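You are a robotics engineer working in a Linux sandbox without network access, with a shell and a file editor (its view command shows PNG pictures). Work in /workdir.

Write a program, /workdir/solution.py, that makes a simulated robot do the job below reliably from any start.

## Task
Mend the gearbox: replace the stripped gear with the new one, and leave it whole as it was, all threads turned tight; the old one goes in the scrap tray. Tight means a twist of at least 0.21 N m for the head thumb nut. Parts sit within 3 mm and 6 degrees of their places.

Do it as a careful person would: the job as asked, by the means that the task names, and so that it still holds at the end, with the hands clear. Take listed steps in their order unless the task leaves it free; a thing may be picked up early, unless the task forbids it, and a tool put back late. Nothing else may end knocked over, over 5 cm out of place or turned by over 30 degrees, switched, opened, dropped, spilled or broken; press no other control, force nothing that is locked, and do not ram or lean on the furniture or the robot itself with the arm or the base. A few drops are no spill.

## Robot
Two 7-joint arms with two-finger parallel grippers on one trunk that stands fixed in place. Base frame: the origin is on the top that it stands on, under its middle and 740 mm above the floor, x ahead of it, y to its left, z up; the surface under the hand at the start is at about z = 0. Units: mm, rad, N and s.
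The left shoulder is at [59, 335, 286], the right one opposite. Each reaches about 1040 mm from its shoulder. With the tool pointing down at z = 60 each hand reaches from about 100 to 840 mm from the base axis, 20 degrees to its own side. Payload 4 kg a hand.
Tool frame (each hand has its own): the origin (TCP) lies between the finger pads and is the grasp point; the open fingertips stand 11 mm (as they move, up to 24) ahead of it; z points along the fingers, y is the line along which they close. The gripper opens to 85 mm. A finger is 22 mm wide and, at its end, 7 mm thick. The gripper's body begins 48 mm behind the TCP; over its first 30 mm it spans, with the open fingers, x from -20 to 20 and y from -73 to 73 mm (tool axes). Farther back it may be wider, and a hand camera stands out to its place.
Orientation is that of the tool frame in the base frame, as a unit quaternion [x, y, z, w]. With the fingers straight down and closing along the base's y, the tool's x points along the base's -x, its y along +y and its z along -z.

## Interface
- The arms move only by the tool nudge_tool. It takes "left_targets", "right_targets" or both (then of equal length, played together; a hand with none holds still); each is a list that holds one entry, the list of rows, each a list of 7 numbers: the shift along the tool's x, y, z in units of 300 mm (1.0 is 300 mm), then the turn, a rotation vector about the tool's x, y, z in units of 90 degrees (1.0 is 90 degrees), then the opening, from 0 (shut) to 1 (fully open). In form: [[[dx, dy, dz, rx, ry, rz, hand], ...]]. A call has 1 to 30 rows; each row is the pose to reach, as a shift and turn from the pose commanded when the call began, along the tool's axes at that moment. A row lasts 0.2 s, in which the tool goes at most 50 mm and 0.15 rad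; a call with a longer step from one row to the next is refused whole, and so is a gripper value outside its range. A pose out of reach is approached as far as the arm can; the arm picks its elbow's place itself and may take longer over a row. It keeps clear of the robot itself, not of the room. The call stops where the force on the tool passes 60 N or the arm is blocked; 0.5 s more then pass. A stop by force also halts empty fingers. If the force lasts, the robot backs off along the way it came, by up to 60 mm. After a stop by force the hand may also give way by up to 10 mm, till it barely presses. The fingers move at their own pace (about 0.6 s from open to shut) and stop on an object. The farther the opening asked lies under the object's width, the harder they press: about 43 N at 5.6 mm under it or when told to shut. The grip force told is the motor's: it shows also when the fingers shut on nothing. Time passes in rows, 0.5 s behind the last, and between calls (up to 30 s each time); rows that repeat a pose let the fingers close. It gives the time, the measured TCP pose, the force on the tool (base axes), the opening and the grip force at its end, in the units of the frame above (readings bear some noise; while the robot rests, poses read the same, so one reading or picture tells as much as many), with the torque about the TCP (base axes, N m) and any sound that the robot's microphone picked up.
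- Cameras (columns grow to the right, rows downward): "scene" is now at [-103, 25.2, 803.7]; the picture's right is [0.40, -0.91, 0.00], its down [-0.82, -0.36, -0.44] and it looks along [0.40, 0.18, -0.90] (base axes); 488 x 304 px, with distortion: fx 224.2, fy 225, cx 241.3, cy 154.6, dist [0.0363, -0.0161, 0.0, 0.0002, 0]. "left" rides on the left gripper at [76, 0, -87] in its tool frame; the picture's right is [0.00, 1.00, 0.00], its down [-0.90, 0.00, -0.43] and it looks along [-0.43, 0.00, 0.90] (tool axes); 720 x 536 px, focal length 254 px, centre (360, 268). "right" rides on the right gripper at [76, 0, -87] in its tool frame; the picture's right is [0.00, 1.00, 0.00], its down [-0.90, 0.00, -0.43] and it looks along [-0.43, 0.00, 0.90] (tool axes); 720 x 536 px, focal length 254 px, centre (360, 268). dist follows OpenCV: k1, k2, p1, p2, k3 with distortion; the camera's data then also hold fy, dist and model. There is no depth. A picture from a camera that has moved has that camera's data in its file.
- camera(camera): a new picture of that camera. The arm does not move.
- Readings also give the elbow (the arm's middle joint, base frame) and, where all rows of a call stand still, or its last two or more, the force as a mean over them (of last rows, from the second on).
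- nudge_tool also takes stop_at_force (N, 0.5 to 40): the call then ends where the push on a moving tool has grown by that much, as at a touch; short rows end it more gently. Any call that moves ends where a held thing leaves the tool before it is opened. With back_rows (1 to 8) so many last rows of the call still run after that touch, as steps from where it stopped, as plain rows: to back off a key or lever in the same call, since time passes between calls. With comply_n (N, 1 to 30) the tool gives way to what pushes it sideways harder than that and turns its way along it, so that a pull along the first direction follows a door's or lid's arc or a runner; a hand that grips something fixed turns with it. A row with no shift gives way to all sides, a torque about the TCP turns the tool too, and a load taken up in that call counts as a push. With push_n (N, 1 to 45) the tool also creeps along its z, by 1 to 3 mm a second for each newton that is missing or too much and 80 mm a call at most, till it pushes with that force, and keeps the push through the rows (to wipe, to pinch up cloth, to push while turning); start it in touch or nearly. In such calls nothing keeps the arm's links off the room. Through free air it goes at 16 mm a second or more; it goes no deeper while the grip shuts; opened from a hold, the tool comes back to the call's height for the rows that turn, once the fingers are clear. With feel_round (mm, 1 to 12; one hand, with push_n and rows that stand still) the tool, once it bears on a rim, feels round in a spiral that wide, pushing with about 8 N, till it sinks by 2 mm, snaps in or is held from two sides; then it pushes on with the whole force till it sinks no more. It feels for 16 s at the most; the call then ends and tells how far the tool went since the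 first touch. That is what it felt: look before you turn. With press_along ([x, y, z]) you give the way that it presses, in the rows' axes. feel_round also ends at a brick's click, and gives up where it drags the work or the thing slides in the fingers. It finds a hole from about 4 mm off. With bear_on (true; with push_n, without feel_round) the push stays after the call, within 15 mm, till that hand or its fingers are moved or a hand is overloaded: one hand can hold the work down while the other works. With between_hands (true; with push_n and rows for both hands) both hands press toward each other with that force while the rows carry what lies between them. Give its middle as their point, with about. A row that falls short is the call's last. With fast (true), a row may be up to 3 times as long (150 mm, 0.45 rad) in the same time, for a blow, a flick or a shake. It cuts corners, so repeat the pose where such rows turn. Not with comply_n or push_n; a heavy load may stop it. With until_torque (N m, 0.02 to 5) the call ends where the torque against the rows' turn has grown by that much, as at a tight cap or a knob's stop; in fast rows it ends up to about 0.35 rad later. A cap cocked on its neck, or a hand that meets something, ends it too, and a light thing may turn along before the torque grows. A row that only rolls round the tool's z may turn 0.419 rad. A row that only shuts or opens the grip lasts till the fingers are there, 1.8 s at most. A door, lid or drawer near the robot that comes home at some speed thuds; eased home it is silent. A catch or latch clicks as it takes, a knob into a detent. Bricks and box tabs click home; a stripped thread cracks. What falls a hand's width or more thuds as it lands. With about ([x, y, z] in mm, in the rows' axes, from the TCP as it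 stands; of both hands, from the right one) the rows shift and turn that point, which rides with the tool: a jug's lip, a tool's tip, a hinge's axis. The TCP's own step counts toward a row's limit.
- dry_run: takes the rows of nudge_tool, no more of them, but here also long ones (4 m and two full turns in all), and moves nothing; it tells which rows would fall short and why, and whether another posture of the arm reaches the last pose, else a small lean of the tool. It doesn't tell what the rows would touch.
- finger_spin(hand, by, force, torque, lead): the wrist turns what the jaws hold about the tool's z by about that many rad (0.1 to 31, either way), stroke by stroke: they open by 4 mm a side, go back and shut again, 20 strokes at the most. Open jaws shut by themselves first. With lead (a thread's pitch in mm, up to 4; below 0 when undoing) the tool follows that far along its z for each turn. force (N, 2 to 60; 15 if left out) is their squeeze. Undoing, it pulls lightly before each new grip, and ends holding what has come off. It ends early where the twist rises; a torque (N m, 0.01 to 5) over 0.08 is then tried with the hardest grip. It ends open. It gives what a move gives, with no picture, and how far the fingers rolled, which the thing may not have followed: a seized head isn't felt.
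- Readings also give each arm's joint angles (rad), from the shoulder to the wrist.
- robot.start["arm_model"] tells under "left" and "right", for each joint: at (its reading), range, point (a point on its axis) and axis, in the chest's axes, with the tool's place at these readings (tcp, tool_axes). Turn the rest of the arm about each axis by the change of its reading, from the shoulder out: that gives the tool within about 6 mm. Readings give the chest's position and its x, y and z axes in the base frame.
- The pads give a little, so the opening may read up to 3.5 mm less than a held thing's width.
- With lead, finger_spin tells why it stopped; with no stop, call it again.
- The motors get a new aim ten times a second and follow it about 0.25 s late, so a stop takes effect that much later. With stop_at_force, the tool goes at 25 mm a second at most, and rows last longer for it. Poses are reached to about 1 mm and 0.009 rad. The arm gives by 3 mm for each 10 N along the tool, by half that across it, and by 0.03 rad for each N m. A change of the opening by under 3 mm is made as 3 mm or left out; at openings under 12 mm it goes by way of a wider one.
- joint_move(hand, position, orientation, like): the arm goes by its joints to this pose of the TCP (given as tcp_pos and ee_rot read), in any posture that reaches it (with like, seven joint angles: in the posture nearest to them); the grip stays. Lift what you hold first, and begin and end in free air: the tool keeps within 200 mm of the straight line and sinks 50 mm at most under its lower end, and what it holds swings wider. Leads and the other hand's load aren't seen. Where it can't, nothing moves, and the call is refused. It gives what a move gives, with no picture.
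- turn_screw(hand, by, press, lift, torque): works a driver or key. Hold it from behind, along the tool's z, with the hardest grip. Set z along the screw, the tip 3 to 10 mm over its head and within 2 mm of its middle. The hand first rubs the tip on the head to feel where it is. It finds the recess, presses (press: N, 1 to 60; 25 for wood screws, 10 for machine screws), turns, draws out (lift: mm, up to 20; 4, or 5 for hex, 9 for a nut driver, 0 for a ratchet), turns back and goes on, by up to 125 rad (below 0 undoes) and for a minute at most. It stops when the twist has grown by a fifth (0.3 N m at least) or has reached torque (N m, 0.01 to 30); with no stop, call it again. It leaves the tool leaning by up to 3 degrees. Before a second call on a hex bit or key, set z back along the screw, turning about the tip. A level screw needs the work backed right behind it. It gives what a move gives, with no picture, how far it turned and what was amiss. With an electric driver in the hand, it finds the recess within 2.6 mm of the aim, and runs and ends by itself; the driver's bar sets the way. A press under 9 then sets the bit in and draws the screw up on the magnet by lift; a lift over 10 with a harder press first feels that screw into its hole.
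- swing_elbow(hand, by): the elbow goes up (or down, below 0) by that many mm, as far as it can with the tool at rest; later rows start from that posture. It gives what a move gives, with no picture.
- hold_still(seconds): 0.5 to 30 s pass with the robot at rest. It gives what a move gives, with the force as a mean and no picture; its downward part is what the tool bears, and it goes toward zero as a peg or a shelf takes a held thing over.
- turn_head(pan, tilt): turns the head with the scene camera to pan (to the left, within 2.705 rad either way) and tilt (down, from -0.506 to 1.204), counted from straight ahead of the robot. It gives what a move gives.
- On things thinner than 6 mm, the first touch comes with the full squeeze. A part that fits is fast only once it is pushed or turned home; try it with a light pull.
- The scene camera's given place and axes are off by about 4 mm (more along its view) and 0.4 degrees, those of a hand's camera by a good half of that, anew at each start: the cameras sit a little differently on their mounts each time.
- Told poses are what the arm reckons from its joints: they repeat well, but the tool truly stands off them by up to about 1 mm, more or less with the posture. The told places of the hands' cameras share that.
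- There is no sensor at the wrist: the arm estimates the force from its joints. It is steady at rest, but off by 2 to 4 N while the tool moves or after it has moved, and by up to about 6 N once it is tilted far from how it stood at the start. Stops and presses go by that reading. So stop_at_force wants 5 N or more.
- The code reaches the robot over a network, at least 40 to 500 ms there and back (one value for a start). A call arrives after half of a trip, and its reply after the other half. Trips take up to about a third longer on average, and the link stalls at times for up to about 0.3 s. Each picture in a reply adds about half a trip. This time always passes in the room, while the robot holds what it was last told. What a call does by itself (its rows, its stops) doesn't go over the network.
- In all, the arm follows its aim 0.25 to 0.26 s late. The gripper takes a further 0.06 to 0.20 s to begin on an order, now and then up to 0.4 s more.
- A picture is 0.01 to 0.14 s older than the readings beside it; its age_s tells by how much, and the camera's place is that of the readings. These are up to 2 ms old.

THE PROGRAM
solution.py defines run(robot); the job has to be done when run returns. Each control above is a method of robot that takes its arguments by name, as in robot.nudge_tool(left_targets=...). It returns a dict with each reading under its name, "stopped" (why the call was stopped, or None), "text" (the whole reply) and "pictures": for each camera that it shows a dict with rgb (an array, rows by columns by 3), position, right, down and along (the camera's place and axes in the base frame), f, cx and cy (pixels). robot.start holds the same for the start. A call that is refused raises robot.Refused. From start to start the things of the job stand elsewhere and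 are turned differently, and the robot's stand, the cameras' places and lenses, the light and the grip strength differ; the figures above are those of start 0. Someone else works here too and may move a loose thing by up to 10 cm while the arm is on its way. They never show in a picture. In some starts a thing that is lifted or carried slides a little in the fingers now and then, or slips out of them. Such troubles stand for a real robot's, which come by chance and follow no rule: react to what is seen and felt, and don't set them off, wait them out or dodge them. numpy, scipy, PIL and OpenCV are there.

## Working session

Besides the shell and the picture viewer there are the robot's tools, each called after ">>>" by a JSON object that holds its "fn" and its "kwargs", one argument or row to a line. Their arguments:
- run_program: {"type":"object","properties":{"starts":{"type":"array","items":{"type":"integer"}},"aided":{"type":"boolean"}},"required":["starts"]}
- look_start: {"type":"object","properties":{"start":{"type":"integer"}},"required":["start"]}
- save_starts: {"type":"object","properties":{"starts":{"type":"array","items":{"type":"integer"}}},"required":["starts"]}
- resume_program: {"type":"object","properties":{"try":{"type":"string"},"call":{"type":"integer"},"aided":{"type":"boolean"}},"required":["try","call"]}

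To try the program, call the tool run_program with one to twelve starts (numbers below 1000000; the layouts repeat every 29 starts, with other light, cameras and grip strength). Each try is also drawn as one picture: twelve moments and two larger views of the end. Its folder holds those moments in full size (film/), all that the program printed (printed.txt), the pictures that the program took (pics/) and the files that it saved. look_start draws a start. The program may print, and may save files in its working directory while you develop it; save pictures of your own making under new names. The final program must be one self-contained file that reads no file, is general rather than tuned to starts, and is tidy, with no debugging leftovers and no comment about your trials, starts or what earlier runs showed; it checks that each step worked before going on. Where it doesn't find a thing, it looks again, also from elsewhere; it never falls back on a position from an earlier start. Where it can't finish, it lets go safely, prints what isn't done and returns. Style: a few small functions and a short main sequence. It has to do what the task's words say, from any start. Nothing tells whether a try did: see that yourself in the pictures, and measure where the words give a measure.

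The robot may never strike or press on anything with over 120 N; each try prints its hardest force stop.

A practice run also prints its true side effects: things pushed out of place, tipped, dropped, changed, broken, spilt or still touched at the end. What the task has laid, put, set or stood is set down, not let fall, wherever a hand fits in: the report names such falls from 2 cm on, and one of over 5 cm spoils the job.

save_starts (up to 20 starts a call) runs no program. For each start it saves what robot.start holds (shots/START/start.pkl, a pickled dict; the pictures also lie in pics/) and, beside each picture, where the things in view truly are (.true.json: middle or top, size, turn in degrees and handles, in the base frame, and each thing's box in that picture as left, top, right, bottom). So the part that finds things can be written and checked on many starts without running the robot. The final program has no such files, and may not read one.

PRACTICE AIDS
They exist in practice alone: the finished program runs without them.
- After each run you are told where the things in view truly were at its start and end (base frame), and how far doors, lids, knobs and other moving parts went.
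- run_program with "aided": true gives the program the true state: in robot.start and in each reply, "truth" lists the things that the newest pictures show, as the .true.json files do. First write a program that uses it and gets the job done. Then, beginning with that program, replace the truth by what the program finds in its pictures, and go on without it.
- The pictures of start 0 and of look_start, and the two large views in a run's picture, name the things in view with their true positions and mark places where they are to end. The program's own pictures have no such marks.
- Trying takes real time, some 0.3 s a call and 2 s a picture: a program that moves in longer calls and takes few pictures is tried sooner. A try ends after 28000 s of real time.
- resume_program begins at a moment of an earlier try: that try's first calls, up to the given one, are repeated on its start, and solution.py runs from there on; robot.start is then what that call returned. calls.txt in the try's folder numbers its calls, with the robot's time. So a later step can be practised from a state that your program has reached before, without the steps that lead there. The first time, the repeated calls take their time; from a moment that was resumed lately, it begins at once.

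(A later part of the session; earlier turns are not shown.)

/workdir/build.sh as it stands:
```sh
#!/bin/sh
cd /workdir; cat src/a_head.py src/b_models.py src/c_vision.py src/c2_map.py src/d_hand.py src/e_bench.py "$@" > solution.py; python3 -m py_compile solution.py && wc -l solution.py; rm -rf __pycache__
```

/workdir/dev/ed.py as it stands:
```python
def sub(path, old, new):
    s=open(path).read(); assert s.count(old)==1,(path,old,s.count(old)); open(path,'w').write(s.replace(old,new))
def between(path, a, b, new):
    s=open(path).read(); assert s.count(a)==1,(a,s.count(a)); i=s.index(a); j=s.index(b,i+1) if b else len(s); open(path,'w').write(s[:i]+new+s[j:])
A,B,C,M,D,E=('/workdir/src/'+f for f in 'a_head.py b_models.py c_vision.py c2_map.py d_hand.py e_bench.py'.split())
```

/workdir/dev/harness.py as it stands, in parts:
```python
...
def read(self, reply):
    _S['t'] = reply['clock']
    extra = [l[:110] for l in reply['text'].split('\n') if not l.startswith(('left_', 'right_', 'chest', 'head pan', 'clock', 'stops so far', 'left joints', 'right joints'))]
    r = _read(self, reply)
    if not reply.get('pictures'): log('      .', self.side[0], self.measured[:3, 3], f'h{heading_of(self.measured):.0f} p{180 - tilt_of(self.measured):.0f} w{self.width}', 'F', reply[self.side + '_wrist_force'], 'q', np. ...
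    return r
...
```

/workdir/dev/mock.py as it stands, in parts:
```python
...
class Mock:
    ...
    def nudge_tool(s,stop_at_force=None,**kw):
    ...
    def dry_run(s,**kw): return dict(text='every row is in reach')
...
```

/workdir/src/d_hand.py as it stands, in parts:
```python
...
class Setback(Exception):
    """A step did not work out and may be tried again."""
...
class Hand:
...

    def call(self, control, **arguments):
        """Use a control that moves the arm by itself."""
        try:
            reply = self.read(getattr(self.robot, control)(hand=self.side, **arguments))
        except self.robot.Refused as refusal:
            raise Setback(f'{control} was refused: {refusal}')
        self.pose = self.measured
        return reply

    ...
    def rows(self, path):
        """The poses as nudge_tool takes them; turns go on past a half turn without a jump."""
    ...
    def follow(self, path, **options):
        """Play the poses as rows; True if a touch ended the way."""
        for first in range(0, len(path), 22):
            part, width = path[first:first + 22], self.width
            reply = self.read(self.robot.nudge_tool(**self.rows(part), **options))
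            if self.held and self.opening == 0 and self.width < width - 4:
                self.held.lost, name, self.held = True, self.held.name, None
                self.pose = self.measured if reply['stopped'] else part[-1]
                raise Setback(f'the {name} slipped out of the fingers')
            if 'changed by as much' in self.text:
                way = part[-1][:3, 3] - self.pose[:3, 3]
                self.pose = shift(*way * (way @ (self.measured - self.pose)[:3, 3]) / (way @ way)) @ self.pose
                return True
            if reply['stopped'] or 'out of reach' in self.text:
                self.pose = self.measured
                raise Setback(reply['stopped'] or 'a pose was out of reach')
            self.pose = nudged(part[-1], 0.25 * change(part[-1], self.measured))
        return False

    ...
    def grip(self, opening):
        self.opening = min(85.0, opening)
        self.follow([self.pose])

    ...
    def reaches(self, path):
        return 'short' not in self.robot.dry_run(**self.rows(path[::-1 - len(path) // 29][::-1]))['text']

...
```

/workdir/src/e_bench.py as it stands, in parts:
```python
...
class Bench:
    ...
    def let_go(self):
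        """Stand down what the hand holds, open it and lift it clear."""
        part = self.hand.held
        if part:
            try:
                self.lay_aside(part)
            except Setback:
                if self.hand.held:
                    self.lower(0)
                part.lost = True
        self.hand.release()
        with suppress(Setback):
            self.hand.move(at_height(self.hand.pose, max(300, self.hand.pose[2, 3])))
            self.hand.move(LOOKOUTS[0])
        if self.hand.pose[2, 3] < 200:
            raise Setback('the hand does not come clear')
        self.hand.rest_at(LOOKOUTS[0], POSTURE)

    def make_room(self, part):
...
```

>>> {"fn": "run_program", "kwargs": {
  "starts": [124,125,126,127,128,129,130,131,132,133,134,135]
}}

```text
start 124: the program ran to its end; ended at 818 s after 229 calls; force stops 0; side effects: none; picture: runs/044_start124/film.png
truly, at the start (base frame, mm): new gear middle [234.0, 67.0, 12.0], turned 27.0 degrees; bearing block middle [265.0, -140.0, 62.0], turned -90.0 degrees; swash plate middle [260.0, -140.0, 91.0], turned -90.0 degrees; rotor head middle [265.0, -140.0, 115.0], turned -90.0 degrees; head thumb nut middle [265.0, -140.0, 136.0], turned -90.0 degrees; stripped gear middle [265.0, -140.0, 44.0], turned -90.0 degrees; scrap tray top [257.0, 293.0, 4.0], turned -110.0 degrees; blue tool box lid middle [573.0, -495.0, 270.0], turned to -0.0 degrees (shut 0.0, open 100.0); leaflet middle [544.0, -91.0, 133.0], turned -96.0 degrees; blue tool box middle [581.0, -498.0, 115.0], turned 65.0 degrees; scrap tray middle [257.0, 293.0, 13.0], turned -110.0 degrees; folded orange t-shirt middle [270.0, -523.0, 31.0], turned -89.0 degrees; folded orange t-shirt middle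 [279.0, -518.0, 10.0], turned -91.0 degrees
truly, at the end (base frame, mm): new gear middle [266.0, -140.0, 44.0], turned 103.0 degrees; bearing block middle [265.0, -139.0, 62.0], turned -90.0 degrees; swash plate middle [260.0, -140.0, 91.0], turned -89.0 degrees; rotor head middle [265.0, -140.0, 115.0], turned -89.0 degrees; head thumb nut middle [265.0, -140.0, 136.0], turned 30.0 degrees; stripped gear middle [259.0, 294.0, 16.0], turned -135.0 degrees; scrap tray top [257.0, 293.0, 4.0], turned -110.0 degrees; blue tool box lid middle [573.0, -495.0, 270.0], turned to -0.0 degrees (shut 0.0, open 100.0); scrap tray middle [257.0, 293.0, 13.0], turned -110.0 degrees; folded orange t-shirt middle [270.0, -523.0, 31.0], turned -89.0 degrees; blue tool box middle [581.0, -498.0, 115.0], turned 65.0 degrees; folded orange t-shirt middle [279.0, -518.0, 10.0], turned -91.0 degrees
truly, parts that move: blue tool box lid turns from 0 (shut) to 100 (open) degrees: -0 at the start, -0 to -0 on the way, -0 at the end
The gearbox is mended.

start 125: the program ran to its end; ended at 803 s after 224 calls; force stops 0; side effects: none; picture: runs/044_start125/film.png
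truly, at the start (base frame, mm): new gear middle [237.0, 63.0, 12.0], turned 94.0 degrees; bearing block middle [265.0, -140.0, 62.0], turned -90.0 degrees; swash plate middle [260.0, -140.0, 91.0], turned -90.0 degrees; rotor head middle [265.0, -140.0, 115.0], turned -90.0 degrees; head thumb nut middle [265.0, -140.0, 136.0], turned -90.0 degrees; stripped gear middle [265.0, -140.0, 44.0], turned -90.0 degrees; scrap tray top [288.0, 229.0, 4.0], turned 29.0 degrees; tail rotor middle [570.0, 75.0, 541.0], turned to -0.0 degrees (shut 0.0, open 360.0); blue tool box lid middle [573.0, -495.0, 270.0], turned to -0.0 degrees (shut 0.0, open 100.0); leaflet middle [517.0, 24.0, 133.0], turned -87.0 degrees; scrap tray middle [288.0, 229.0, 13.0], turned 29.0 degrees; blue tool box middle [581.0, -498.0, 115.0], turned 65.0 degrees
truly, at the end (base frame, mm): new gear middle [265.0, -140.0, 44.0], turned 170.0 degrees; bearing block middle [265.0, -140.0, 62.0], turned -90.0 degrees; swash plate middle [260.0, -140.0, 91.0], turned -90.0 degrees; rotor head middle [265.0, -140.0, 115.0], turned -91.0 degrees; head thumb nut middle [265.0, -140.0, 136.0], turned -26.0 degrees; stripped gear middle [288.0, 231.0, 16.0], turned -151.0 degrees; scrap tray top [288.0, 229.0, 4.0], turned 29.0 degrees; blue tool box lid middle [573.0, -495.0, 270.0], turned to -0.0 degrees (shut 0.0, open 100.0); scrap tray middle [288.0, 229.0, 13.0], turned 29.0 degrees; tail rotor middle [570.0, 75.0, 541.0], turned to -0.0 degrees (shut 0.0, open 360.0); leaflet middle [517.0, 24.0, 133.0], turned -87.0 degrees; folded orange t-shirt middle [270.0, -523.0, 31.0], turned -89.0 degrees; blue tool box middle [581.0, -498.0, 115.0], turned 65.0 degrees; folded orange t-shirt middle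 [279.0, -518.0, 10.0], turned -91.0 degrees
truly, parts that move: tail rotor turns from 0 (shut) to 360 (open) degrees: -0 at the start, -0 to -0 on the way, -0 at the end; blue tool box lid turns from 0 (shut) to 100 (open) degrees: -0 at the start, -0 to -0 on the way, -0 at the end
The gearbox is mended.

start 126: the program ran to its end; ended at 846 s after 249 calls; force stops 0; side effects: none; picture: runs/044_start126/film.png
truly, at the start (base frame, mm): new gear middle [245.0, 86.0, 12.0], turned 96.0 degrees; bearing block middle [315.0, -90.0, 62.0], turned -90.0 degrees; swash plate middle [310.0, -90.0, 91.0], turned -90.0 degrees; rotor head middle [315.0, -90.0, 115.0], turned -90.0 degrees; head thumb nut middle [315.0, -90.0, 136.0], turned -90.0 degrees; stripped gear middle [315.0, -90.0, 44.0], turned -90.0 degrees; scrap tray top [299.0, 307.0, 4.0], turned 41.0 degrees; tail rotor middle [620.0, 125.0, 541.0], turned to -0.0 degrees (shut 0.0, open 360.0); leaflet middle [530.0, -12.0, 133.0], turned -84.0 degrees; scrap tray middle [299.0, 307.0, 13.0], turned 41.0 degrees; blue tool box lid middle [623.0, -445.0, 270.0], turned to -0.0 degrees (shut 0.0, open 100.0)
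truly, at the end (base frame, mm): new gear middle [314.0, -90.0, 44.0], turned 171.0 degrees; bearing block middle [315.0, -90.0, 62.0], turned -90.0 degrees; swash plate middle [310.0, -90.0, 91.0], turned -90.0 degrees; rotor head middle [315.0, -89.0, 115.0], turned -90.0 degrees; head thumb nut middle [315.0, -90.0, 136.0], turned 74.0 degrees; stripped gear middle [300.0, 309.0, 16.0], turned -135.0 degrees; scrap tray top [299.0, 307.0, 4.0], turned 41.0 degrees; blue tool box lid middle [623.0, -445.0, 270.0], turned to -0.0 degrees (shut 0.0, open 100.0); scrap tray middle [299.0, 307.0, 13.0], turned 41.0 degrees; folded orange t-shirt middle [320.0, -473.0, 31.0], turned -89.0 degrees; tail rotor middle [620.0, 125.0, 541.0], turned to -0.0 degrees (shut 0.0, open 360.0); leaflet middle [530.0, -12.0, 133.0], turned -84.0 degrees; folded orange t-shirt middle [328.0, -468.0, 10.0], turned -91.0 degrees; blue tool box middle [631.0, -448.0, 115.0], turned 65.0 degrees
truly, parts that move: tail rotor turns from 0 (shut) to 360 (open) degrees: -0 at the start, -0 to -0 on the way, -0 at the end; blue tool box lid turns from 0 (shut) to 100 (open) degrees: -0 at the start, -0 to -0 on the way, -0 at the end
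Setback: the rotor head slipped out of the fingers
The gearbox is mended.

start 127: the program ran to its end; ended at 809 s after 219 calls; force stops 0; side effects: none; picture: runs/044_start127/film.png
truly, at the start (base frame, mm): new gear middle [216.0, 14.0, 12.0], turned 74.0 degrees; bearing block middle [315.0, -140.0, 62.0], turned -90.0 degrees; swash plate middle [310.0, -140.0, 91.0], turned -90.0 degrees; rotor head middle [315.0, -140.0, 115.0], turned -90.0 degrees; head thumb nut middle [315.0, -140.0, 136.0], turned -90.0 degrees; stripped gear middle [315.0, -140.0, 44.0], turned -90.0 degrees; scrap tray top [326.0, 263.0, 4.0], turned -81.0 degrees; leaflet middle [568.0, -105.0, 133.0], turned -94.0 degrees; blue tool box lid middle [623.0, -495.0, 270.0], turned to -0.0 degrees (shut 0.0, open 100.0); scrap tray middle [326.0, 263.0, 13.0], turned -81.0 degrees
truly, at the end (base frame, mm): new gear middle [316.0, -140.0, 44.0], turned 150.0 degrees; bearing block middle [315.0, -140.0, 62.0], turned -90.0 degrees; swash plate middle [310.0, -140.0, 91.0], turned -90.0 degrees; rotor head middle [315.0, -140.0, 115.0], turned -90.0 degrees; head thumb nut middle [315.0, -140.0, 136.0], turned 46.0 degrees; stripped gear middle [325.0, 265.0, 16.0], turned -150.0 degrees; scrap tray top [326.0, 263.0, 4.0], turned -81.0 degrees; scrap tray middle [326.0, 263.0, 13.0], turned -81.0 degrees; blue tool box lid middle [623.0, -495.0, 270.0], turned to -0.0 degrees (shut 0.0, open 100.0); folded orange t-shirt middle [320.0, -523.0, 31.0], turned -89.0 degrees; folded orange t-shirt middle [329.0, -518.0, 10.0], turned -91.0 degrees; blue tool box middle [631.0, -498.0, 115.0], turned 65.0 degrees
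truly, parts that move: blue tool box lid turns from 0 (shut) to 100 (open) degrees: -0 at the start, -0 to -0 on the way, -0 at the end
The gearbox is mended.

start 128: the program ran to its end; ended at 780 s after 222 calls; force stops 0; side effects: none; picture: runs/044_start128/film.png
truly, at the start (base frame, mm): new gear middle [212.0, 51.0, 12.0], turned -76.0 degrees; bearing block middle [265.0, -140.0, 62.0], turned -90.0 degrees; swash plate middle [260.0, -140.0, 91.0], turned -90.0 degrees; rotor head middle [265.0, -140.0, 115.0], turned -90.0 degrees; head thumb nut middle [265.0, -140.0, 136.0], turned -90.0 degrees; stripped gear middle [265.0, -140.0, 44.0], turned -90.0 degrees; scrap tray top [245.0, 278.0, 4.0], turned -66.0 degrees; leaflet middle [543.0, -92.0, 133.0], turned -86.0 degrees; blue tool box lid middle [573.0, -495.0, 270.0], turned to -0.0 degrees (shut 0.0, open 100.0); blue tool box middle [581.0, -498.0, 115.0], turned 65.0 degrees
truly, at the end (base frame, mm): new gear middle [264.0, -140.0, 44.0], turned 38.0 degrees; bearing block middle [265.0, -139.0, 62.0], turned -90.0 degrees; swash plate middle [260.0, -140.0, 91.0], turned -89.0 degrees; rotor head middle [265.0, -140.0, 115.0], turned -90.0 degrees; head thumb nut middle [265.0, -140.0, 136.0], turned 27.0 degrees; stripped gear middle [243.0, 279.0, 16.0], turned -135.0 degrees; scrap tray top [245.0, 278.0, 4.0], turned -66.0 degrees; blue tool box lid middle [573.0, -495.0, 270.0], turned to -0.0 degrees (shut 0.0, open 100.0); scrap tray middle [245.0, 278.0, 13.0], turned -66.0 degrees; folded orange t-shirt middle [270.0, -523.0, 31.0], turned -89.0 degrees; blue tool box middle [581.0, -498.0, 115.0], turned 65.0 degrees; folded orange t-shirt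 middle [279.0, -518.0, 10.0], turned -91.0 degrees
truly, parts that move: blue tool box lid turns from 0 (shut) to 100 (open) degrees: -0 at the start, -0 to -0 on the way, -0 at the end
The gearbox is mended.

start 129: the program ran to its end; ended at 823 s after 224 calls; force stops 0; side effects: none; picture: runs/044_start129/film.png
truly, at the start (base frame, mm): new gear middle [256.0, 74.0, 12.0], turned 149.0 degrees; bearing block middle [265.0, -140.0, 62.0], turned -90.0 degrees; swash plate middle [260.0, -140.0, 91.0], turned -90.0 degrees; rotor head middle [265.0, -140.0, 115.0], turned -90.0 degrees; head thumb nut middle [265.0, -140.0, 136.0], turned -90.0 degrees; stripped gear middle [265.0, -140.0, 44.0], turned -90.0 degrees; scrap tray top [227.0, 286.0, 4.0], turned -85.0 degrees; tail rotor middle [570.0, 74.0, 541.0], turned to -0.0 degrees (shut 0.0, open 360.0); blue tool box lid middle [573.0, -495.0, 270.0], turned to -0.0 degrees (shut 0.0, open 100.0); leaflet middle [553.0, -14.0, 133.0], turned -93.0 degrees; blue tool box middle [581.0, -498.0, 115.0], turned 65.0 degrees
truly, at the end (base frame, mm): new gear middle [265.0, -140.0, 44.0], turned -136.0 degrees; bearing block middle [265.0, -140.0, 62.0], turned -90.0 degrees; swash plate middle [261.0, -140.0, 91.0], turned -90.0 degrees; rotor head middle [265.0, -140.0, 115.0], turned -90.0 degrees; head thumb nut middle [265.0, -140.0, 136.0], turned -23.0 degrees; stripped gear middle [225.0, 286.0, 16.0], turned -135.0 degrees; scrap tray top [227.0, 286.0, 4.0], turned -85.0 degrees; blue tool box lid middle [573.0, -495.0, 270.0], turned to -0.0 degrees (shut 0.0, open 100.0); scrap tray middle [227.0, 286.0, 13.0], turned -85.0 degrees; tail rotor middle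 [570.0, 74.0, 541.0], turned to -0.0 degrees (shut 0.0, open 360.0); folded orange t-shirt middle [270.0, -523.0, 31.0], turned -89.0 degrees; blue tool box middle [581.0, -498.0, 115.0], turned 65.0 degrees; leaflet middle [553.0, -14.0, 133.0], turned -93.0 degrees; folded orange t-shirt middle [278.0, -518.0, 10.0], turned -91.0 degrees
truly, parts that move: tail rotor turns from 0 (shut) to 360 (open) degrees: -0 at the start, -0 to -0 on the way, -0 at the end; blue tool box lid turns from 0 (shut) to 100 (open) degrees: -0 at the start, -0 to -0 on the way, -0 at the end
The gearbox is mended.

start 130: the program ran to its end; ended at 849 s after 247 calls; force stops 0; side effects: none; picture: runs/044_start130/film.png
truly, at the start (base frame, mm): new gear middle [161.0, -18.0, 12.0], turned 36.0 degrees; bearing block middle [315.0, -90.0, 62.0], turned -90.0 degrees; swash plate middle [310.0, -90.0, 91.0], turned -90.0 degrees; rotor head middle [315.0, -90.0, 115.0], turned -90.0 degrees; head thumb nut middle [315.0, -90.0, 136.0], turned -90.0 degrees; stripped gear middle [315.0, -90.0, 44.0], turned -90.0 degrees; scrap tray top [205.0, 278.0, 4.0], turned -85.0 degrees; tail rotor middle [620.0, 125.0, 541.0], turned to -0.0 degrees (shut 0.0, open 360.0); leaflet middle [548.0, -27.0, 133.0], turned -99.0 degrees; blue tool box lid middle [623.0, -445.0, 270.0], turned to -0.0 degrees (shut 0.0, open 100.0); blue tool box middle [631.0, -448.0, 115.0], turned 65.0 degrees; folded orange t-shirt middle [320.0, -473.0, 31.0], turned -89.0 degrees
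truly, at the end (base frame, mm): new gear middle [315.0, -89.0, 44.0], turned 114.0 degrees; bearing block middle [315.0, -89.0, 62.0], turned -90.0 degrees; swash plate middle [311.0, -90.0, 91.0], turned -90.0 degrees; rotor head middle [316.0, -90.0, 115.0], turned -90.0 degrees; head thumb nut middle [315.0, -90.0, 136.0], turned 73.0 degrees; stripped gear middle [203.0, 278.0, 16.0], turned -135.0 degrees; scrap tray top [205.0, 278.0, 4.0], turned -85.0 degrees; blue tool box lid middle [623.0, -445.0, 270.0], turned to -0.0 degrees (shut 0.0, open 100.0); scrap tray middle [205.0, 278.0, 13.0], turned -85.0 degrees; tail rotor middle [620.0, 125.0, 541.0], turned to -0.0 degrees (shut 0.0, open 360.0); folded orange t-shirt middle [320.0, -473.0, 31.0], turned -89.0 degrees; leaflet middle [548.0, -27.0, 133.0], turned -99.0 degrees; folded orange t-shirt middle [328.0, -468.0, 10.0], turned -91.0 degrees; blue tool box middle [631.0, -448.0, 115.0], turned 65.0 degrees
truly, parts that move: tail rotor turns from 0 (shut) to 360 (open) degrees: -0 at the start, -0 to -0 on the way, -0 at the end; blue tool box lid turns from 0 (shut) to 100 (open) degrees: -0 at the start, -0 to -0 on the way, -0 at the end
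Setback: the new gear slipped out of the fingers
The gearbox is mended.

start 131: the program ran to its end; ended at 1376 s after 512 calls; force stops 0; side effects: none; picture: runs/044_start131/film.png
truly, at the start (base frame, mm): new gear middle [141.0, 48.0, 12.0], turned 8.0 degrees; bearing block middle [265.0, -140.0, 62.0], turned -90.0 degrees; swash plate middle [260.0, -140.0, 91.0], turned -90.0 degrees; rotor head middle [265.0, -140.0, 115.0], turned -90.0 degrees; head thumb nut middle [265.0, -140.0, 136.0], turned -90.0 degrees; stripped gear middle [265.0, -140.0, 44.0], turned -90.0 degrees; scrap tray top [341.0, 256.0, 4.0], turned -108.0 degrees; blue tool box lid middle [573.0, -495.0, 270.0], turned to -0.0 degrees (shut 0.0, open 100.0); tail rotor middle [570.0, 75.0, 541.0], turned to -0.0 degrees (shut 0.0, open 360.0); blue tool box middle [581.0, -498.0, 115.0], turned 65.0 degrees; leaflet middle [480.0, -64.0, 133.0], turned -99.0 degrees; scrap tray middle [341.0, 256.0, 13.0], turned -108.0 degrees; folded orange t-shirt middle [270.0, -523.0, 31.0], turned -89.0 degrees; folded orange t-shirt middle [279.0, -518.0, 10.0], turned -91.0 degrees
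truly, at the end (base frame, mm): new gear middle [265.0, -140.0, 44.0], turned 113.0 degrees; bearing block middle [265.0, -140.0, 62.0], turned -90.0 degrees; swash plate middle [260.0, -140.0, 91.0], turned -89.0 degrees; rotor head middle [265.0, -139.0, 115.0], turned -90.0 degrees; head thumb nut middle [265.0, -140.0, 136.0], turned 137.0 degrees; stripped gear middle [341.0, 257.0, 16.0], turned -120.0 degrees; scrap tray top [341.0, 256.0, 4.0], turned -108.0 degrees; blue tool box lid middle [573.0, -495.0, 270.0], turned to -0.0 degrees (shut 0.0, open 100.0); scrap tray middle [341.0, 256.0, 13.0], turned -108.0 degrees; tail rotor middle [570.0, 75.0, 541.0], turned to -0.0 degrees (shut 0.0, open 360.0); leaflet middle [480.0, -64.0, 133.0], turned -99.0 degrees; folded orange t-shirt middle [270.0, -523.0, 31.0], turned -89.0 degrees; blue tool box middle [581.0, -498.0, 115.0], turned 65.0 degrees; folded orange t-shirt middle [279.0, -518.0, 10.0], turned -91.0 degrees
truly, parts that move: blue tool box lid turns from 0 (shut) to 100 (open) degrees: -0 at the start, -0 to -0 on the way, -0 at the end; tail rotor turns from 0 (shut) to 360 (open) degrees: -0 at the start, -0 to -0 on the way, -0 at the end
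Setback: the swash plate slipped out of the fingers
Setback: the rotor head slipped out of the fingers
Setback: the thumb nut slipped out of the fingers
Setback: the nut slides over its thread, so it is upside down
Setback: the fingers cannot get at the thumb nut
The gearbox is mended.

start 132: the program ran to its end; ended at 863 s after 219 calls; force stops 0; side effects: none; picture: runs/044_start132/film.png
truly, at the start (base frame, mm): new gear middle [116.0, 214.0, 12.0], turned -145.0 degrees; bearing block middle [265.0, -140.0, 62.0], turned -90.0 degrees; swash plate middle [260.0, -140.0, 91.0], turned -90.0 degrees; rotor head middle [265.0, -140.0, 115.0], turned -90.0 degrees; head thumb nut middle [265.0, -140.0, 136.0], turned -90.0 degrees; stripped gear middle [265.0, -140.0, 44.0], turned -90.0 degrees; scrap tray top [167.0, 49.0, 4.0], turned -165.0 degrees; leaflet middle [519.0, -25.0, 133.0], turned -97.0 degrees; blue tool box lid middle [573.0, -495.0, 270.0], turned to -0.0 degrees (shut 0.0, open 100.0); scrap tray middle [167.0, 49.0, 13.0], turned -165.0 degrees
truly, at the end (base frame, mm): new gear middle [265.0, -140.0, 44.0], turned -55.0 degrees; bearing block middle [266.0, -140.0, 62.0], turned -90.0 degrees; swash plate middle [260.0, -140.0, 91.0], turned -90.0 degrees; rotor head middle [266.0, -140.0, 115.0], turned -90.0 degrees; head thumb nut middle [265.0, -140.0, 136.0], turned -15.0 degrees; stripped gear middle [163.0, 48.0, 16.0], turned 165.0 degrees; scrap tray top [167.0, 49.0, 4.0], turned -165.0 degrees; blue tool box lid middle [573.0, -495.0, 270.0], turned to -0.0 degrees (shut 0.0, open 100.0); scrap tray middle [167.0, 49.0, 13.0], turned -165.0 degrees; leaflet middle [519.0, -25.0,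 133.0], turned -97.0 degrees; folded orange t-shirt middle [270.0, -523.0, 31.0], turned -89.0 degrees; blue tool box middle [581.0, -498.0, 115.0], turned 65.0 degrees; folded orange t-shirt middle [279.0, -518.0, 10.0], turned -91.0 degrees
truly, parts that move: blue tool box lid turns from 0 (shut) to 100 (open) degrees: -0 at the start, -0 to -0 on the way, -0 at the end
The gearbox is mended.

start 133: the program ran to its end; ended at 933 s after 250 calls; force stops 0; side effects: none; picture: runs/044_start133/film.png
truly, at the start (base frame, mm): new gear middle [165.0, 130.0, 12.0], turned -138.0 degrees; bearing block middle [315.0, -90.0, 62.0], turned -90.0 degrees; swash plate middle [310.0, -90.0, 91.0], turned -90.0 degrees; rotor head middle [315.0, -90.0, 115.0], turned -90.0 degrees; head thumb nut middle [315.0, -90.0, 136.0], turned -90.0 degrees; stripped gear middle [315.0, -90.0, 44.0], turned -90.0 degrees; scrap tray top [240.0, 301.0, 4.0], turned -77.0 degrees; leaflet middle [538.0, 15.0, 133.0], turned -82.0 degrees; tail rotor middle [620.0, 124.0, 541.0], turned to -0.0 degrees (shut 0.0, open 360.0); scrap tray middle [240.0, 301.0, 13.0], turned -77.0 degrees; blue tool box lid middle [623.0, -445.0, 270.0], turned to -0.0 degrees (shut 0.0, open 100.0)
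truly, at the end (base frame, mm): new gear middle [315.0, -89.0, 44.0], turned -32.0 degrees; bearing block middle [315.0, -90.0, 62.0], turned -90.0 degrees; swash plate middle [310.0, -91.0, 91.0], turned -90.0 degrees; rotor head middle [315.0, -90.0, 115.0], turned -90.0 degrees; head thumb nut middle [315.0, -90.0, 136.0], turned 77.0 degrees; stripped gear middle [239.0, 301.0, 16.0], turned -135.0 degrees; scrap tray top [240.0, 301.0, 4.0], turned -77.0 degrees; blue tool box lid middle [623.0, -445.0, 270.0], turned to -0.0 degrees (shut 0.0, open 100.0); scrap tray middle [240.0, 301.0, 13.0], turned -77.0 degrees; leaflet middle [538.0, 15.0, 133.0], turned -82.0 degrees; folded orange t-shirt middle [320.0, -473.0, 31.0], turned -89.0 degrees; tail rotor middle [620.0, 124.0, 541.0], turned to -0.0 degrees (shut 0.0, open 360.0); folded orange t-shirt middle [328.0, -468.0, 10.0], turned -91.0 degrees; blue tool box middle [631.0, -448.0, 115.0], turned 65.0 degrees
truly, parts that move: tail rotor turns from 0 (shut) to 360 (open) degrees: -0 at the start, -0 to -0 on the way, -0 at the end; blue tool box lid turns from 0 (shut) to 100 (open) degrees: -0 at the start, -0 to -0 on the way, -0 at the end
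Setback: the fingers missed the shaft collar
The gearbox is mended.

start 134: the program ran to its end; ended at 830 s after 224 calls; force stops 0; side effects: none; picture: runs/044_start134/film.png
truly, at the start (base frame, mm): new gear middle [214.0, 59.0, 12.0], turned 177.0 degrees; bearing block middle [265.0, -140.0, 62.0], turned -90.0 degrees; swash plate middle [260.0, -140.0, 91.0], turned -90.0 degrees; rotor head middle [265.0, -140.0, 115.0], turned -90.0 degrees; head thumb nut middle [265.0, -140.0, 136.0], turned -90.0 degrees; stripped gear middle [265.0, -140.0, 44.0], turned -90.0 degrees; scrap tray top [301.0, 248.0, 4.0], turned 117.0 degrees; tail rotor middle [570.0, 75.0, 541.0], turned to -0.0 degrees (shut 0.0, open 360.0); leaflet middle [522.0, -36.0, 133.0], turned -87.0 degrees; blue tool box lid middle [573.0, -495.0, 270.0], turned to -0.0 degrees (shut 0.0, open 100.0); blue tool box middle [581.0, -498.0, 115.0], turned 65.0 degrees; scrap tray middle [301.0, 248.0, 13.0], turned 117.0 degrees
truly, at the end (base frame, mm): new gear middle [265.0, -140.0, 44.0], turned -76.0 degrees; bearing block middle [266.0, -140.0, 62.0], turned -90.0 degrees; swash plate middle [260.0, -140.0, 91.0], turned -90.0 degrees; rotor head middle [265.0, -140.0, 115.0], turned -89.0 degrees; head thumb nut middle [265.0, -140.0, 136.0], turned -14.0 degrees; stripped gear middle [303.0, 247.0, 16.0], turned -155.0 degrees; scrap tray top [301.0, 248.0, 4.0], turned 117.0 degrees; blue tool box lid middle [573.0, -495.0, 270.0], turned to -0.0 degrees (shut 0.0, open 100.0); scrap tray middle [301.0, 248.0, 13.0], turned 117.0 degrees; tail rotor middle [570.0, 75.0, 541.0], turned to -0.0 degrees (shut 0.0, open 360.0); folded orange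 t-shirt middle [270.0, -523.0, 31.0], turned -89.0 degrees; leaflet middle [522.0, -36.0, 133.0], turned -87.0 degrees; blue tool box middle [581.0, -498.0, 115.0], turned 65.0 degrees; folded orange t-shirt middle [279.0, -518.0, 10.0], turned -91.0 degrees
truly, parts that move: tail rotor turns from 0 (shut) to 360 (open) degrees: -0 at the start, -0 to -0 on the way, -0 at the end; blue tool box lid turns from 0 (shut) to 100 (open) degrees: -0 at the start, -0 to -0 on the way, -0 at the end
The gearbox is mended.

start 135: the program ran to its end; ended at 802 s after 220 calls; force stops 0; side effects: none; picture: runs/044_start135/film.png
truly, at the start (base frame, mm): new gear middle [150.0, 31.0, 12.0], turned 77.0 degrees; bearing block middle [315.0, -90.0, 62.0], turned -90.0 degrees; swash plate middle [310.0, -90.0, 91.0], turned -90.0 degrees; rotor head middle [315.0, -90.0, 115.0], turned -90.0 degrees; head thumb nut middle [315.0, -90.0, 136.0], turned -90.0 degrees; stripped gear middle [315.0, -90.0, 44.0], turned -90.0 degrees; scrap tray top [345.0, 270.0, 4.0], turned -39.0 degrees; tail rotor middle [620.0, 125.0, 541.0], turned to -0.0 degrees (shut 0.0, open 360.0); leaflet middle [580.0, -29.0, 133.0], turned -93.0 degrees; scrap tray middle [345.0, 270.0, 13.0], turned -39.0 degrees; blue tool box lid middle [623.0, -445.0, 270.0], turned to -0.0 degrees (shut 0.0, open 100.0)
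truly, at the end (base frame, mm): new gear middle [314.0, -90.0, 44.0], turned -178.0 degrees; bearing block middle [315.0, -90.0, 62.0], turned -90.0 degrees; swash plate middle [310.0, -89.0, 91.0], turned -90.0 degrees; rotor head middle [315.0, -89.0, 115.0], turned -90.0 degrees; head thumb nut middle [315.0, -90.0, 136.0], turned 75.0 degrees; stripped gear middle [350.0, 271.0, 16.0], turned -135.0 degrees; scrap tray top [345.0, 270.0, 4.0], turned -39.0 degrees; blue tool box lid middle [623.0, -445.0, 270.0], turned to -0.0 degrees (shut 0.0, open 100.0); scrap tray middle [345.0, 270.0, 13.0], turned -39.0 degrees; folded orange t-shirt middle [320.0, -473.0, 31.0], turned -89.0 degrees; tail rotor middle [620.0, 125.0, 541.0], turned to -0.0 degrees (shut 0.0, open 360.0); folded orange t-shirt middle [328.0, -468.0, 10.0], turned -91.0 degrees; leaflet middle [580.0, -29.0, 133.0], turned -93.0 degrees; blue tool box middle [631.0, -448.0, 115.0], turned 65.0 degrees
truly, parts that move: tail rotor turns from 0 (shut) to 360 (open) degrees: -0 at the start, -0 to -0 on the way, -0 at the end; blue tool box lid turns from 0 (shut) to 100 (open) degrees: -0 at the start, -0 to -0 on the way, -0 at the end
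The gearbox is mended.
```

```bash
cd /workdir && cp solution.py old/solution044.py && cp -r src old/src044 && grep -n "finger_spin" runs/044_start124/calls.txt | cut -c1-260 | tail -6; echo; cat dev/strip.py; grep -n "joint_move" runs/044_start133/calls.txt | cut -c1-80; grep -n "joint_move" runs/044_start131/calls.txt | cut -c1-80
```

```text
218:218 651.9 s finger_spin
219:219 723.7 s finger_spin
220:220 772.5 s finger_spin
221:221 784.0 s finger_spin
222:222 795.5 s finger_spin
223:223 807.0 s finger_spin

import sys,glob,cv2,numpy as np
run,t0,t1=sys.argv[1],float(sys.argv[2]),float(sys.argv[3])
calls={int(l.split()[0]):float(l.split()[1]) for l in open(f'/workdir/runs/{run}/calls.txt') if l[0].isdigit()}
cams=[int(l.split()[0]) for l in open(f'/workdir/runs/{run}/calls.txt') if l.strip().endswith('camera')]
pics=[p for p in sorted(glob.glob(f'/workdir/runs/{run}/pics/*_left.png')) if not p.split('/')[-1].startswith('000')]
tiles=[]
for c,p in zip(cams,pics):
    if t0<=calls[c]<=t1:
        im=cv2.resize(cv2.imread(p),(400,298),interpolation=cv2.INTER_AREA); cv2.putText(im,f"{p.split('/')[-1][:3]} call {c} {calls[c]:.0f}s",(4,16),0,0.55,(255,0,255),2); tiles.append(im)
print(len(cams),len(pics),len(tiles)); tiles=tiles[:12]; tiles+=[tiles[0]*0]*(-len(tiles)%4)
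cv2.imwrite('/tmp/strip.png',np.vstack([np.hstack(tiles[i:i+4]) for i in range(0,len(tiles),4)]))
1:1 5.9 s joint_move
2:2 12.1 s joint_move
157:157 543.2 s joint_move
250:250 932.5 s joint_move
1:1 3.1 s joint_move
2:2 5.3 s joint_move
173:173 524.5 s joint_move
212:212 595.9 s joint_move
255:255 676.4 s joint_move
304:304 756.8 s joint_move
378:378 927.6 s joint_move
512:512 1375.7 s joint_move
```

View /workdir/runs/044_start131/film.png

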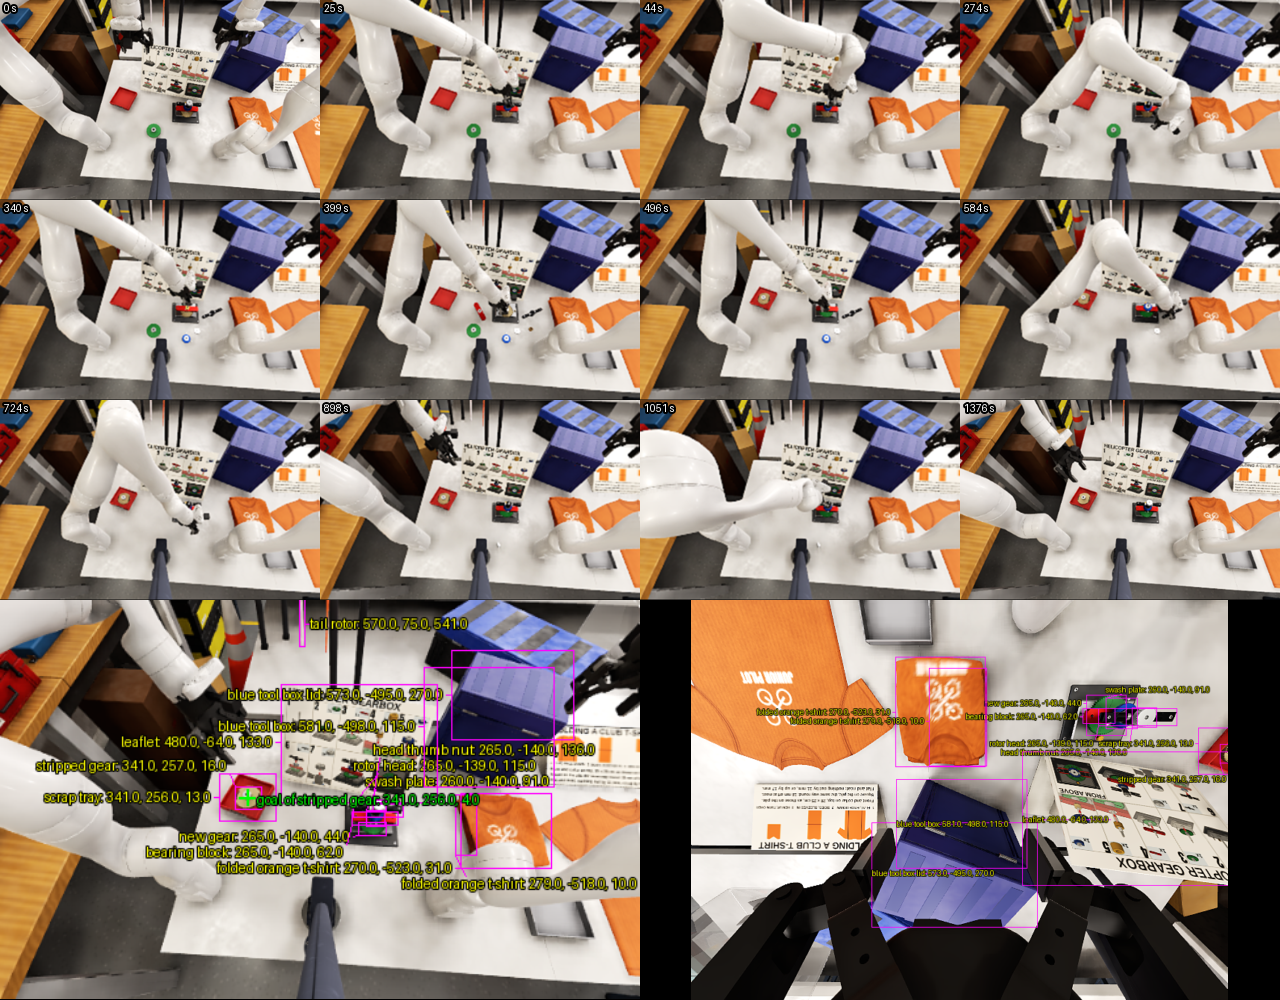

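```bash
cd /workdir && python3 dev/strip.py 044_start133 505 565 && cp /tmp/strip.png /tmp/s133.png && sed -n 146,160p runs/044_start133/calls.txt | tr '\n' ';' && python3 dev/strip.py 044_start131 756 930 && cp /tmp/strip.png /tmp/s131.png
```

```text
47 47 5
146 519.6 s camera;147 520.5 s dry_run;148 521.7 s nudge_tool;149 526.2 s nudge_tool;150 526.6 s camera;151 528.0 s nudge_tool;152 530.9 s nudge_tool;153 532.4 s nudge_tool;154 533.9 s nudge_tool;155 537.0 s nudge_tool;156 541.2 s nudge_tool;157 543.2 s joint_move;158 543.6 s dry_run;159 548.7 s nudge_tool;160 549.1 s camera;107 107 17
```

View /tmp/s133.png

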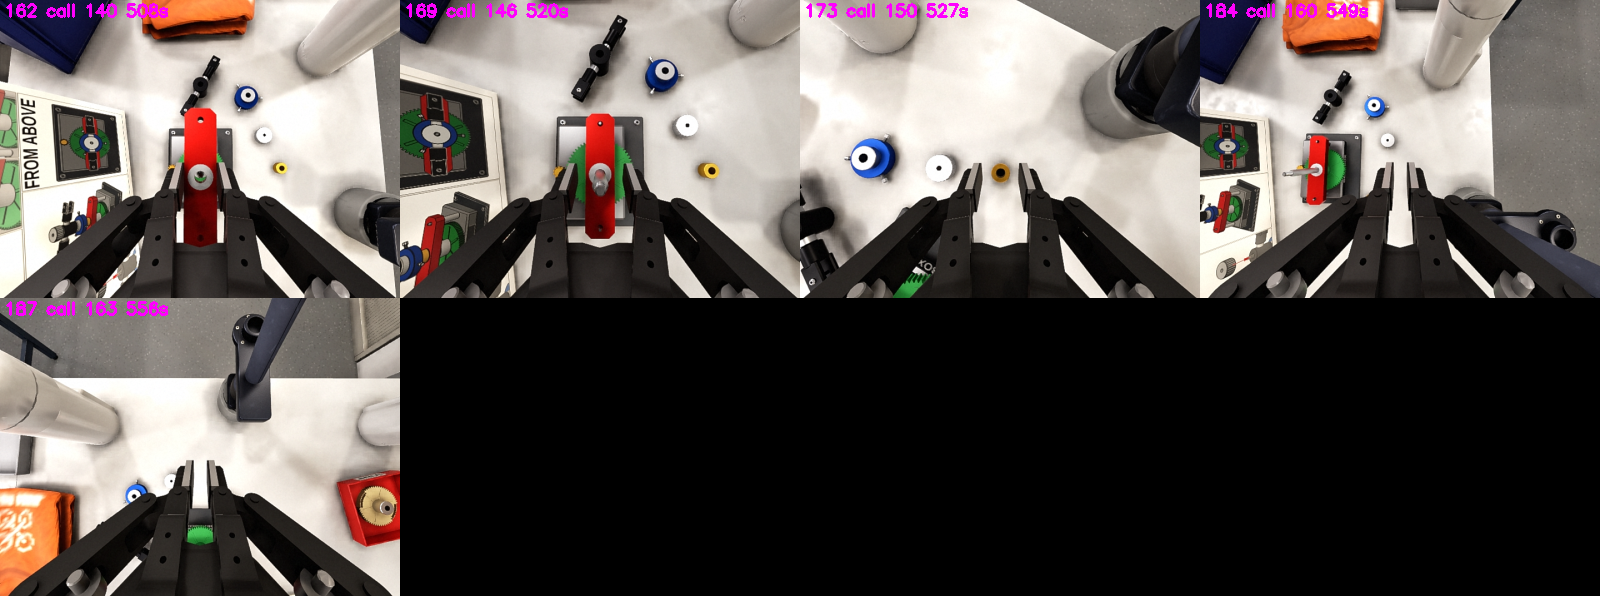

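View /tmp/s131.png

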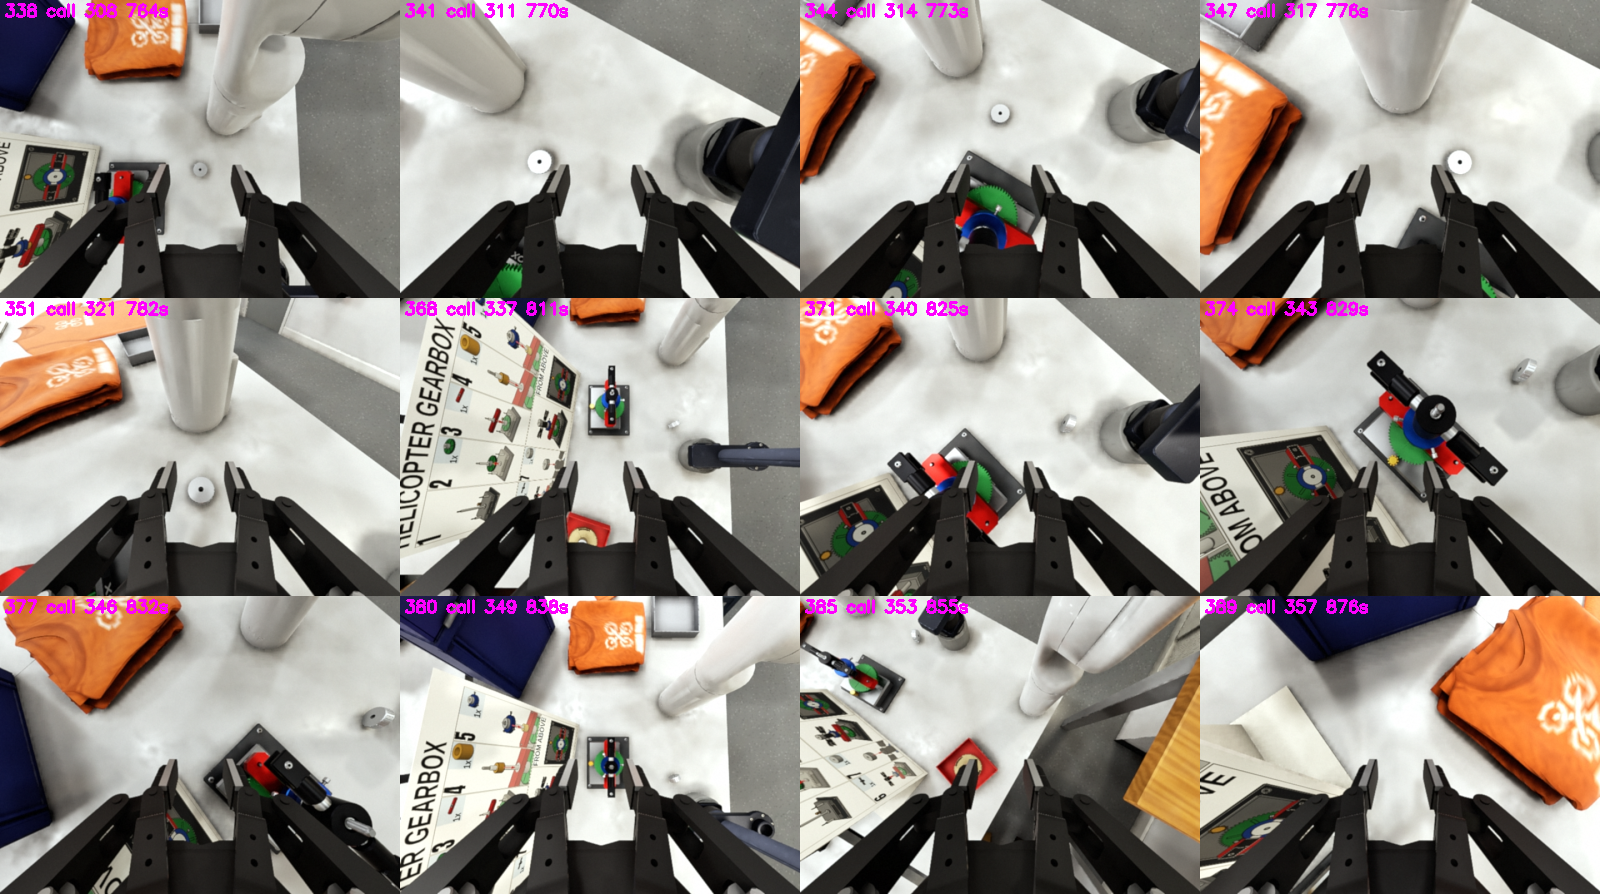

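```bash
cd /workdir && cat dev/droptest.py dev/nuttest2.py dev/inject.py
```

```text
# ---- drop test: every part is dropped once in a random way and has to be stood up again
def _truth_of(robot, part):
    for cam in ('scene', 'left', 'right'):
        robot.camera(camera=cam)
        for t in _S['truth']:
            if t['name'].endswith(part.name) and 'centre' in t: return t
def _where(bench, t): return t and f"{(np.array(t['centre']) - bench.gearbox.pose[:3, 3]).round().astype(int)} t{t['tilt']}"
def _drop(bench, part, rng):
    hand = bench.hand
    if hand.held is not part: bench.take_upright(part)
    bench.lift_off(part)
    for _ in range(300):
        a, r = np.radians(rng.uniform(110, 290)), rng.uniform(50, 190)
        if rng.random() < 0.25: tip = turn()
        elif rng.random() < 0.5 and part.period != 180: tip = turn(y=-rng.uniform(50, 100))
        else: tip = turn(x=rng.choice([-1, 1]) * rng.uniform(35, 70))
        goal = shift(*bench.gearbox.pose[:2, 3] + r * np.array([np.cos(a), np.sin(a)]), rng.uniform(60, 110)) @ turn(z=rng.uniform(0, 150)) @ tip @ hand.righted()
        if hand.strain(goal) < 60 and hand.reaches(bench.route(goal)): break
    bench.travel(goal); hand.held = None; hand.grip(85); part.lost = True
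    bench.robot.hold_still(seconds=2)
def _recover(bench, part):
    bench.take_upright(part); bench.lay_aside(part)
def _run(robot):
    global print
    bench = Bench(robot); rng = np.random.default_rng(int(robot.start['pictures']['left']['rgb'].sum()))
    notes = []
    def print(*a): log(*a); notes.append(str(a[-1]).replace('the ', '')[:22])
    if not (bench.attempt(bench.survey) and bench.attempt(bench.unscrew, bench.stack[-1])): return builtins.print(notes)
    for part in (*reversed(bench.built), bench.new):
        if not bench.attempt(lambda part: _drop(bench, part, rng), part): return builtins.print('no drop', part.name, notes)
        a = _where(bench, _truth_of(robot, part)); log('DROPPED', part.name, a); t = _S['t']; notes.clear()
        try: bench.let_go()
        except Setback: pass
        ok = bench.attempt(lambda part: _recover(bench, part), part)
        end = _truth_of(robot, part); log('RESULT', part.name, ok, _where(bench, end))
        builtins.print(part.name[:9], a, 'OK' if ok else 'FAIL', end and end['tilt'], f"{_S['t'] - t:.0f}s", *dict.fromkeys(notes))
        if not ok:
            try: bench.let_go()
            except Setback: pass

def _run(robot):
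    global print
    bench = Bench(robot); rng = np.random.default_rng(int(robot.start['pictures']['left']['rgb'].sum()))
    notes = []; nut = bench.stack[-1]
    def print(*a): log(*a); notes.append(str(a[-1]).replace('the ', '').replace('thumb ', '')[:22])
    if not (bench.attempt(bench.survey) and bench.attempt(bench.unscrew, nut)): return builtins.print(notes)
    nut.seat = THREAD_START
    for k in range(3):
        if _S['t'] > 1000: break
        if not bench.attempt(lambda part: _drop(bench, part, rng), nut): return builtins.print('no drop', notes)
        a = _where(bench, _truth_of(robot, nut)); log('DROPPED', a); t = _S['t']; notes.clear()
        try: bench.let_go()
        except Setback: pass
        ok = bench.attempt(bench.fit, nut)
        end = _truth_of(robot, nut); log('RESULT', ok, _where(bench, end))
        builtins.print(a, 'OK' if ok else 'FAIL', _where(bench, end), f"{_S['t'] - t:.0f}s", *notes)
        if not ok: break

# ---- fault injection: lets the part go in a few of the carries
_follow = Hand.follow
N_DROPS = 3
def follow(self, path, **options):
    if 'rng' not in _S:
        _S['rng'] = np.random.default_rng(int(abs(sum(self.robot.start['left_tcp_pos'])) * 10) + int(self.robot.start['pictures']['left']['rgb'].sum()) % 1000)
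        _S['plan'] = set(_S['rng'].choice(12, N_DROPS, replace=False).tolist()); _S['carry'] = -1
    if self.held and self.opening == 0 and not options and len(path) > 8 and sys._getframe(1).f_code.co_name == 'travel':
        _S['carry'] += 1
        if _S['carry'] in _S['plan']:
            moving = [k for k in range(1, len(path) - 1) if np.abs(change(path[k - 1], path[k])[:3]).max() > 2]
            k = int(_S['rng'].choice(moving)); part = self.held; w = self.width
            first = max(0, k - 6)
            if first: _follow(self, path[:first])
            rows = self.rows(path[first:k + 2]); r = rows['left_targets'][0]
            for row in r[k - 1 - first:]: row[6] = (w + 12) / 85
            self.read(self.robot.nudge_tool(**rows)); self.pose = self.measured
            at = (path[k] @ self.offset)[:3, 3]
            self.robot.hold_still(seconds=2)
            out = None
            for cam in ('scene', 'left', 'right'):
                self.robot.camera(camera=cam)
                out = out or next((t for t in _S['truth'] if t['name'].endswith(part.name) and 'centre' in t), None)
            print('DROP', part.name, 'from', at - _S['bench'].gearbox.pose[:3, 3], '->', out and (np.array(out['centre']) - _S['bench'].gearbox.pose[:3, 3], out['tilt']))
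            self.width = w
            _follow(self, [self.pose])
            return _follow(self, path[k + 2:] or [self.pose])
    return _follow(self, path, **options)
Hand.follow = follow
```

```bash
cd /workdir && python3 - <<'E'
exec(open('/workdir/dev/ed.py').read())
sub(D,'''    def call(self, control, **arguments):
        """Use a control that moves the arm by itself."""
        try:
            reply = self.read(getattr(self.robot, control)(hand=self.side, **arguments))
        except self.robot.Refused as refusal:
            raise Setback(f'{control} was refused: {refusal}')
        self.pose = self.measured
''','''    def ask(self, control, **arguments):
        try:
            return getattr(self.robot, control)(**arguments)
        except self.robot.Refused as refusal:
            raise Setback(f'{control} was refused: {refusal}')

    def call(self, control, **arguments):
        """Use a control that moves the arm by itself."""
        reply = self.read(self.ask(control, hand=self.side, **arguments))
        self.pose = self.measured
''')
sub(D,"self.read(self.robot.nudge_tool(**self.rows(part), **options))","self.read(self.ask('nudge_tool', **self.rows(part), **options))")
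sub(D,"self.robot.dry_run(**self.rows(","self.ask('dry_run', **self.rows(")
sub(E,'''            raise Setback('the hand does not come clear')
''','''            raise Setback('the hand does not come clear')
        self.hand.grip(85)
''')
E
./build.sh && OMP_NUM_THREADS=1 timeout 500 python3 dev/mock.py "[drop('shaft collar',1)]" 2>&1 | tail -4 | cut -c1-300; ./build.sh dev/harness.py dev/inject.py
```

```text
1214 solution.py
Not done: fit swash plate
Not done: fit rotor head
Not done: screw on thumb nut
t 745 [('stripp', [0.0, 0.0, 0.0, 0.0, 0.0, 0.0]), ('bearin', [0.0, 0.0, 0.0, 0.0, 0.0, 0.0]), ('shaft ', [-115.0, -160.0, -57.0, -98.0, 45.0, 98.0]), ('swash ', [-96.0, -144.0, -82.0, 0.0, 0.0, -0.0]), ('rotor ', [-0.0, -160.0, -100.0, 0.0, 0.0, -30.0]), ('thumb ', [-128.0, -64.0, -136.0, 0.0, 0.0,
1324 solution.py
```

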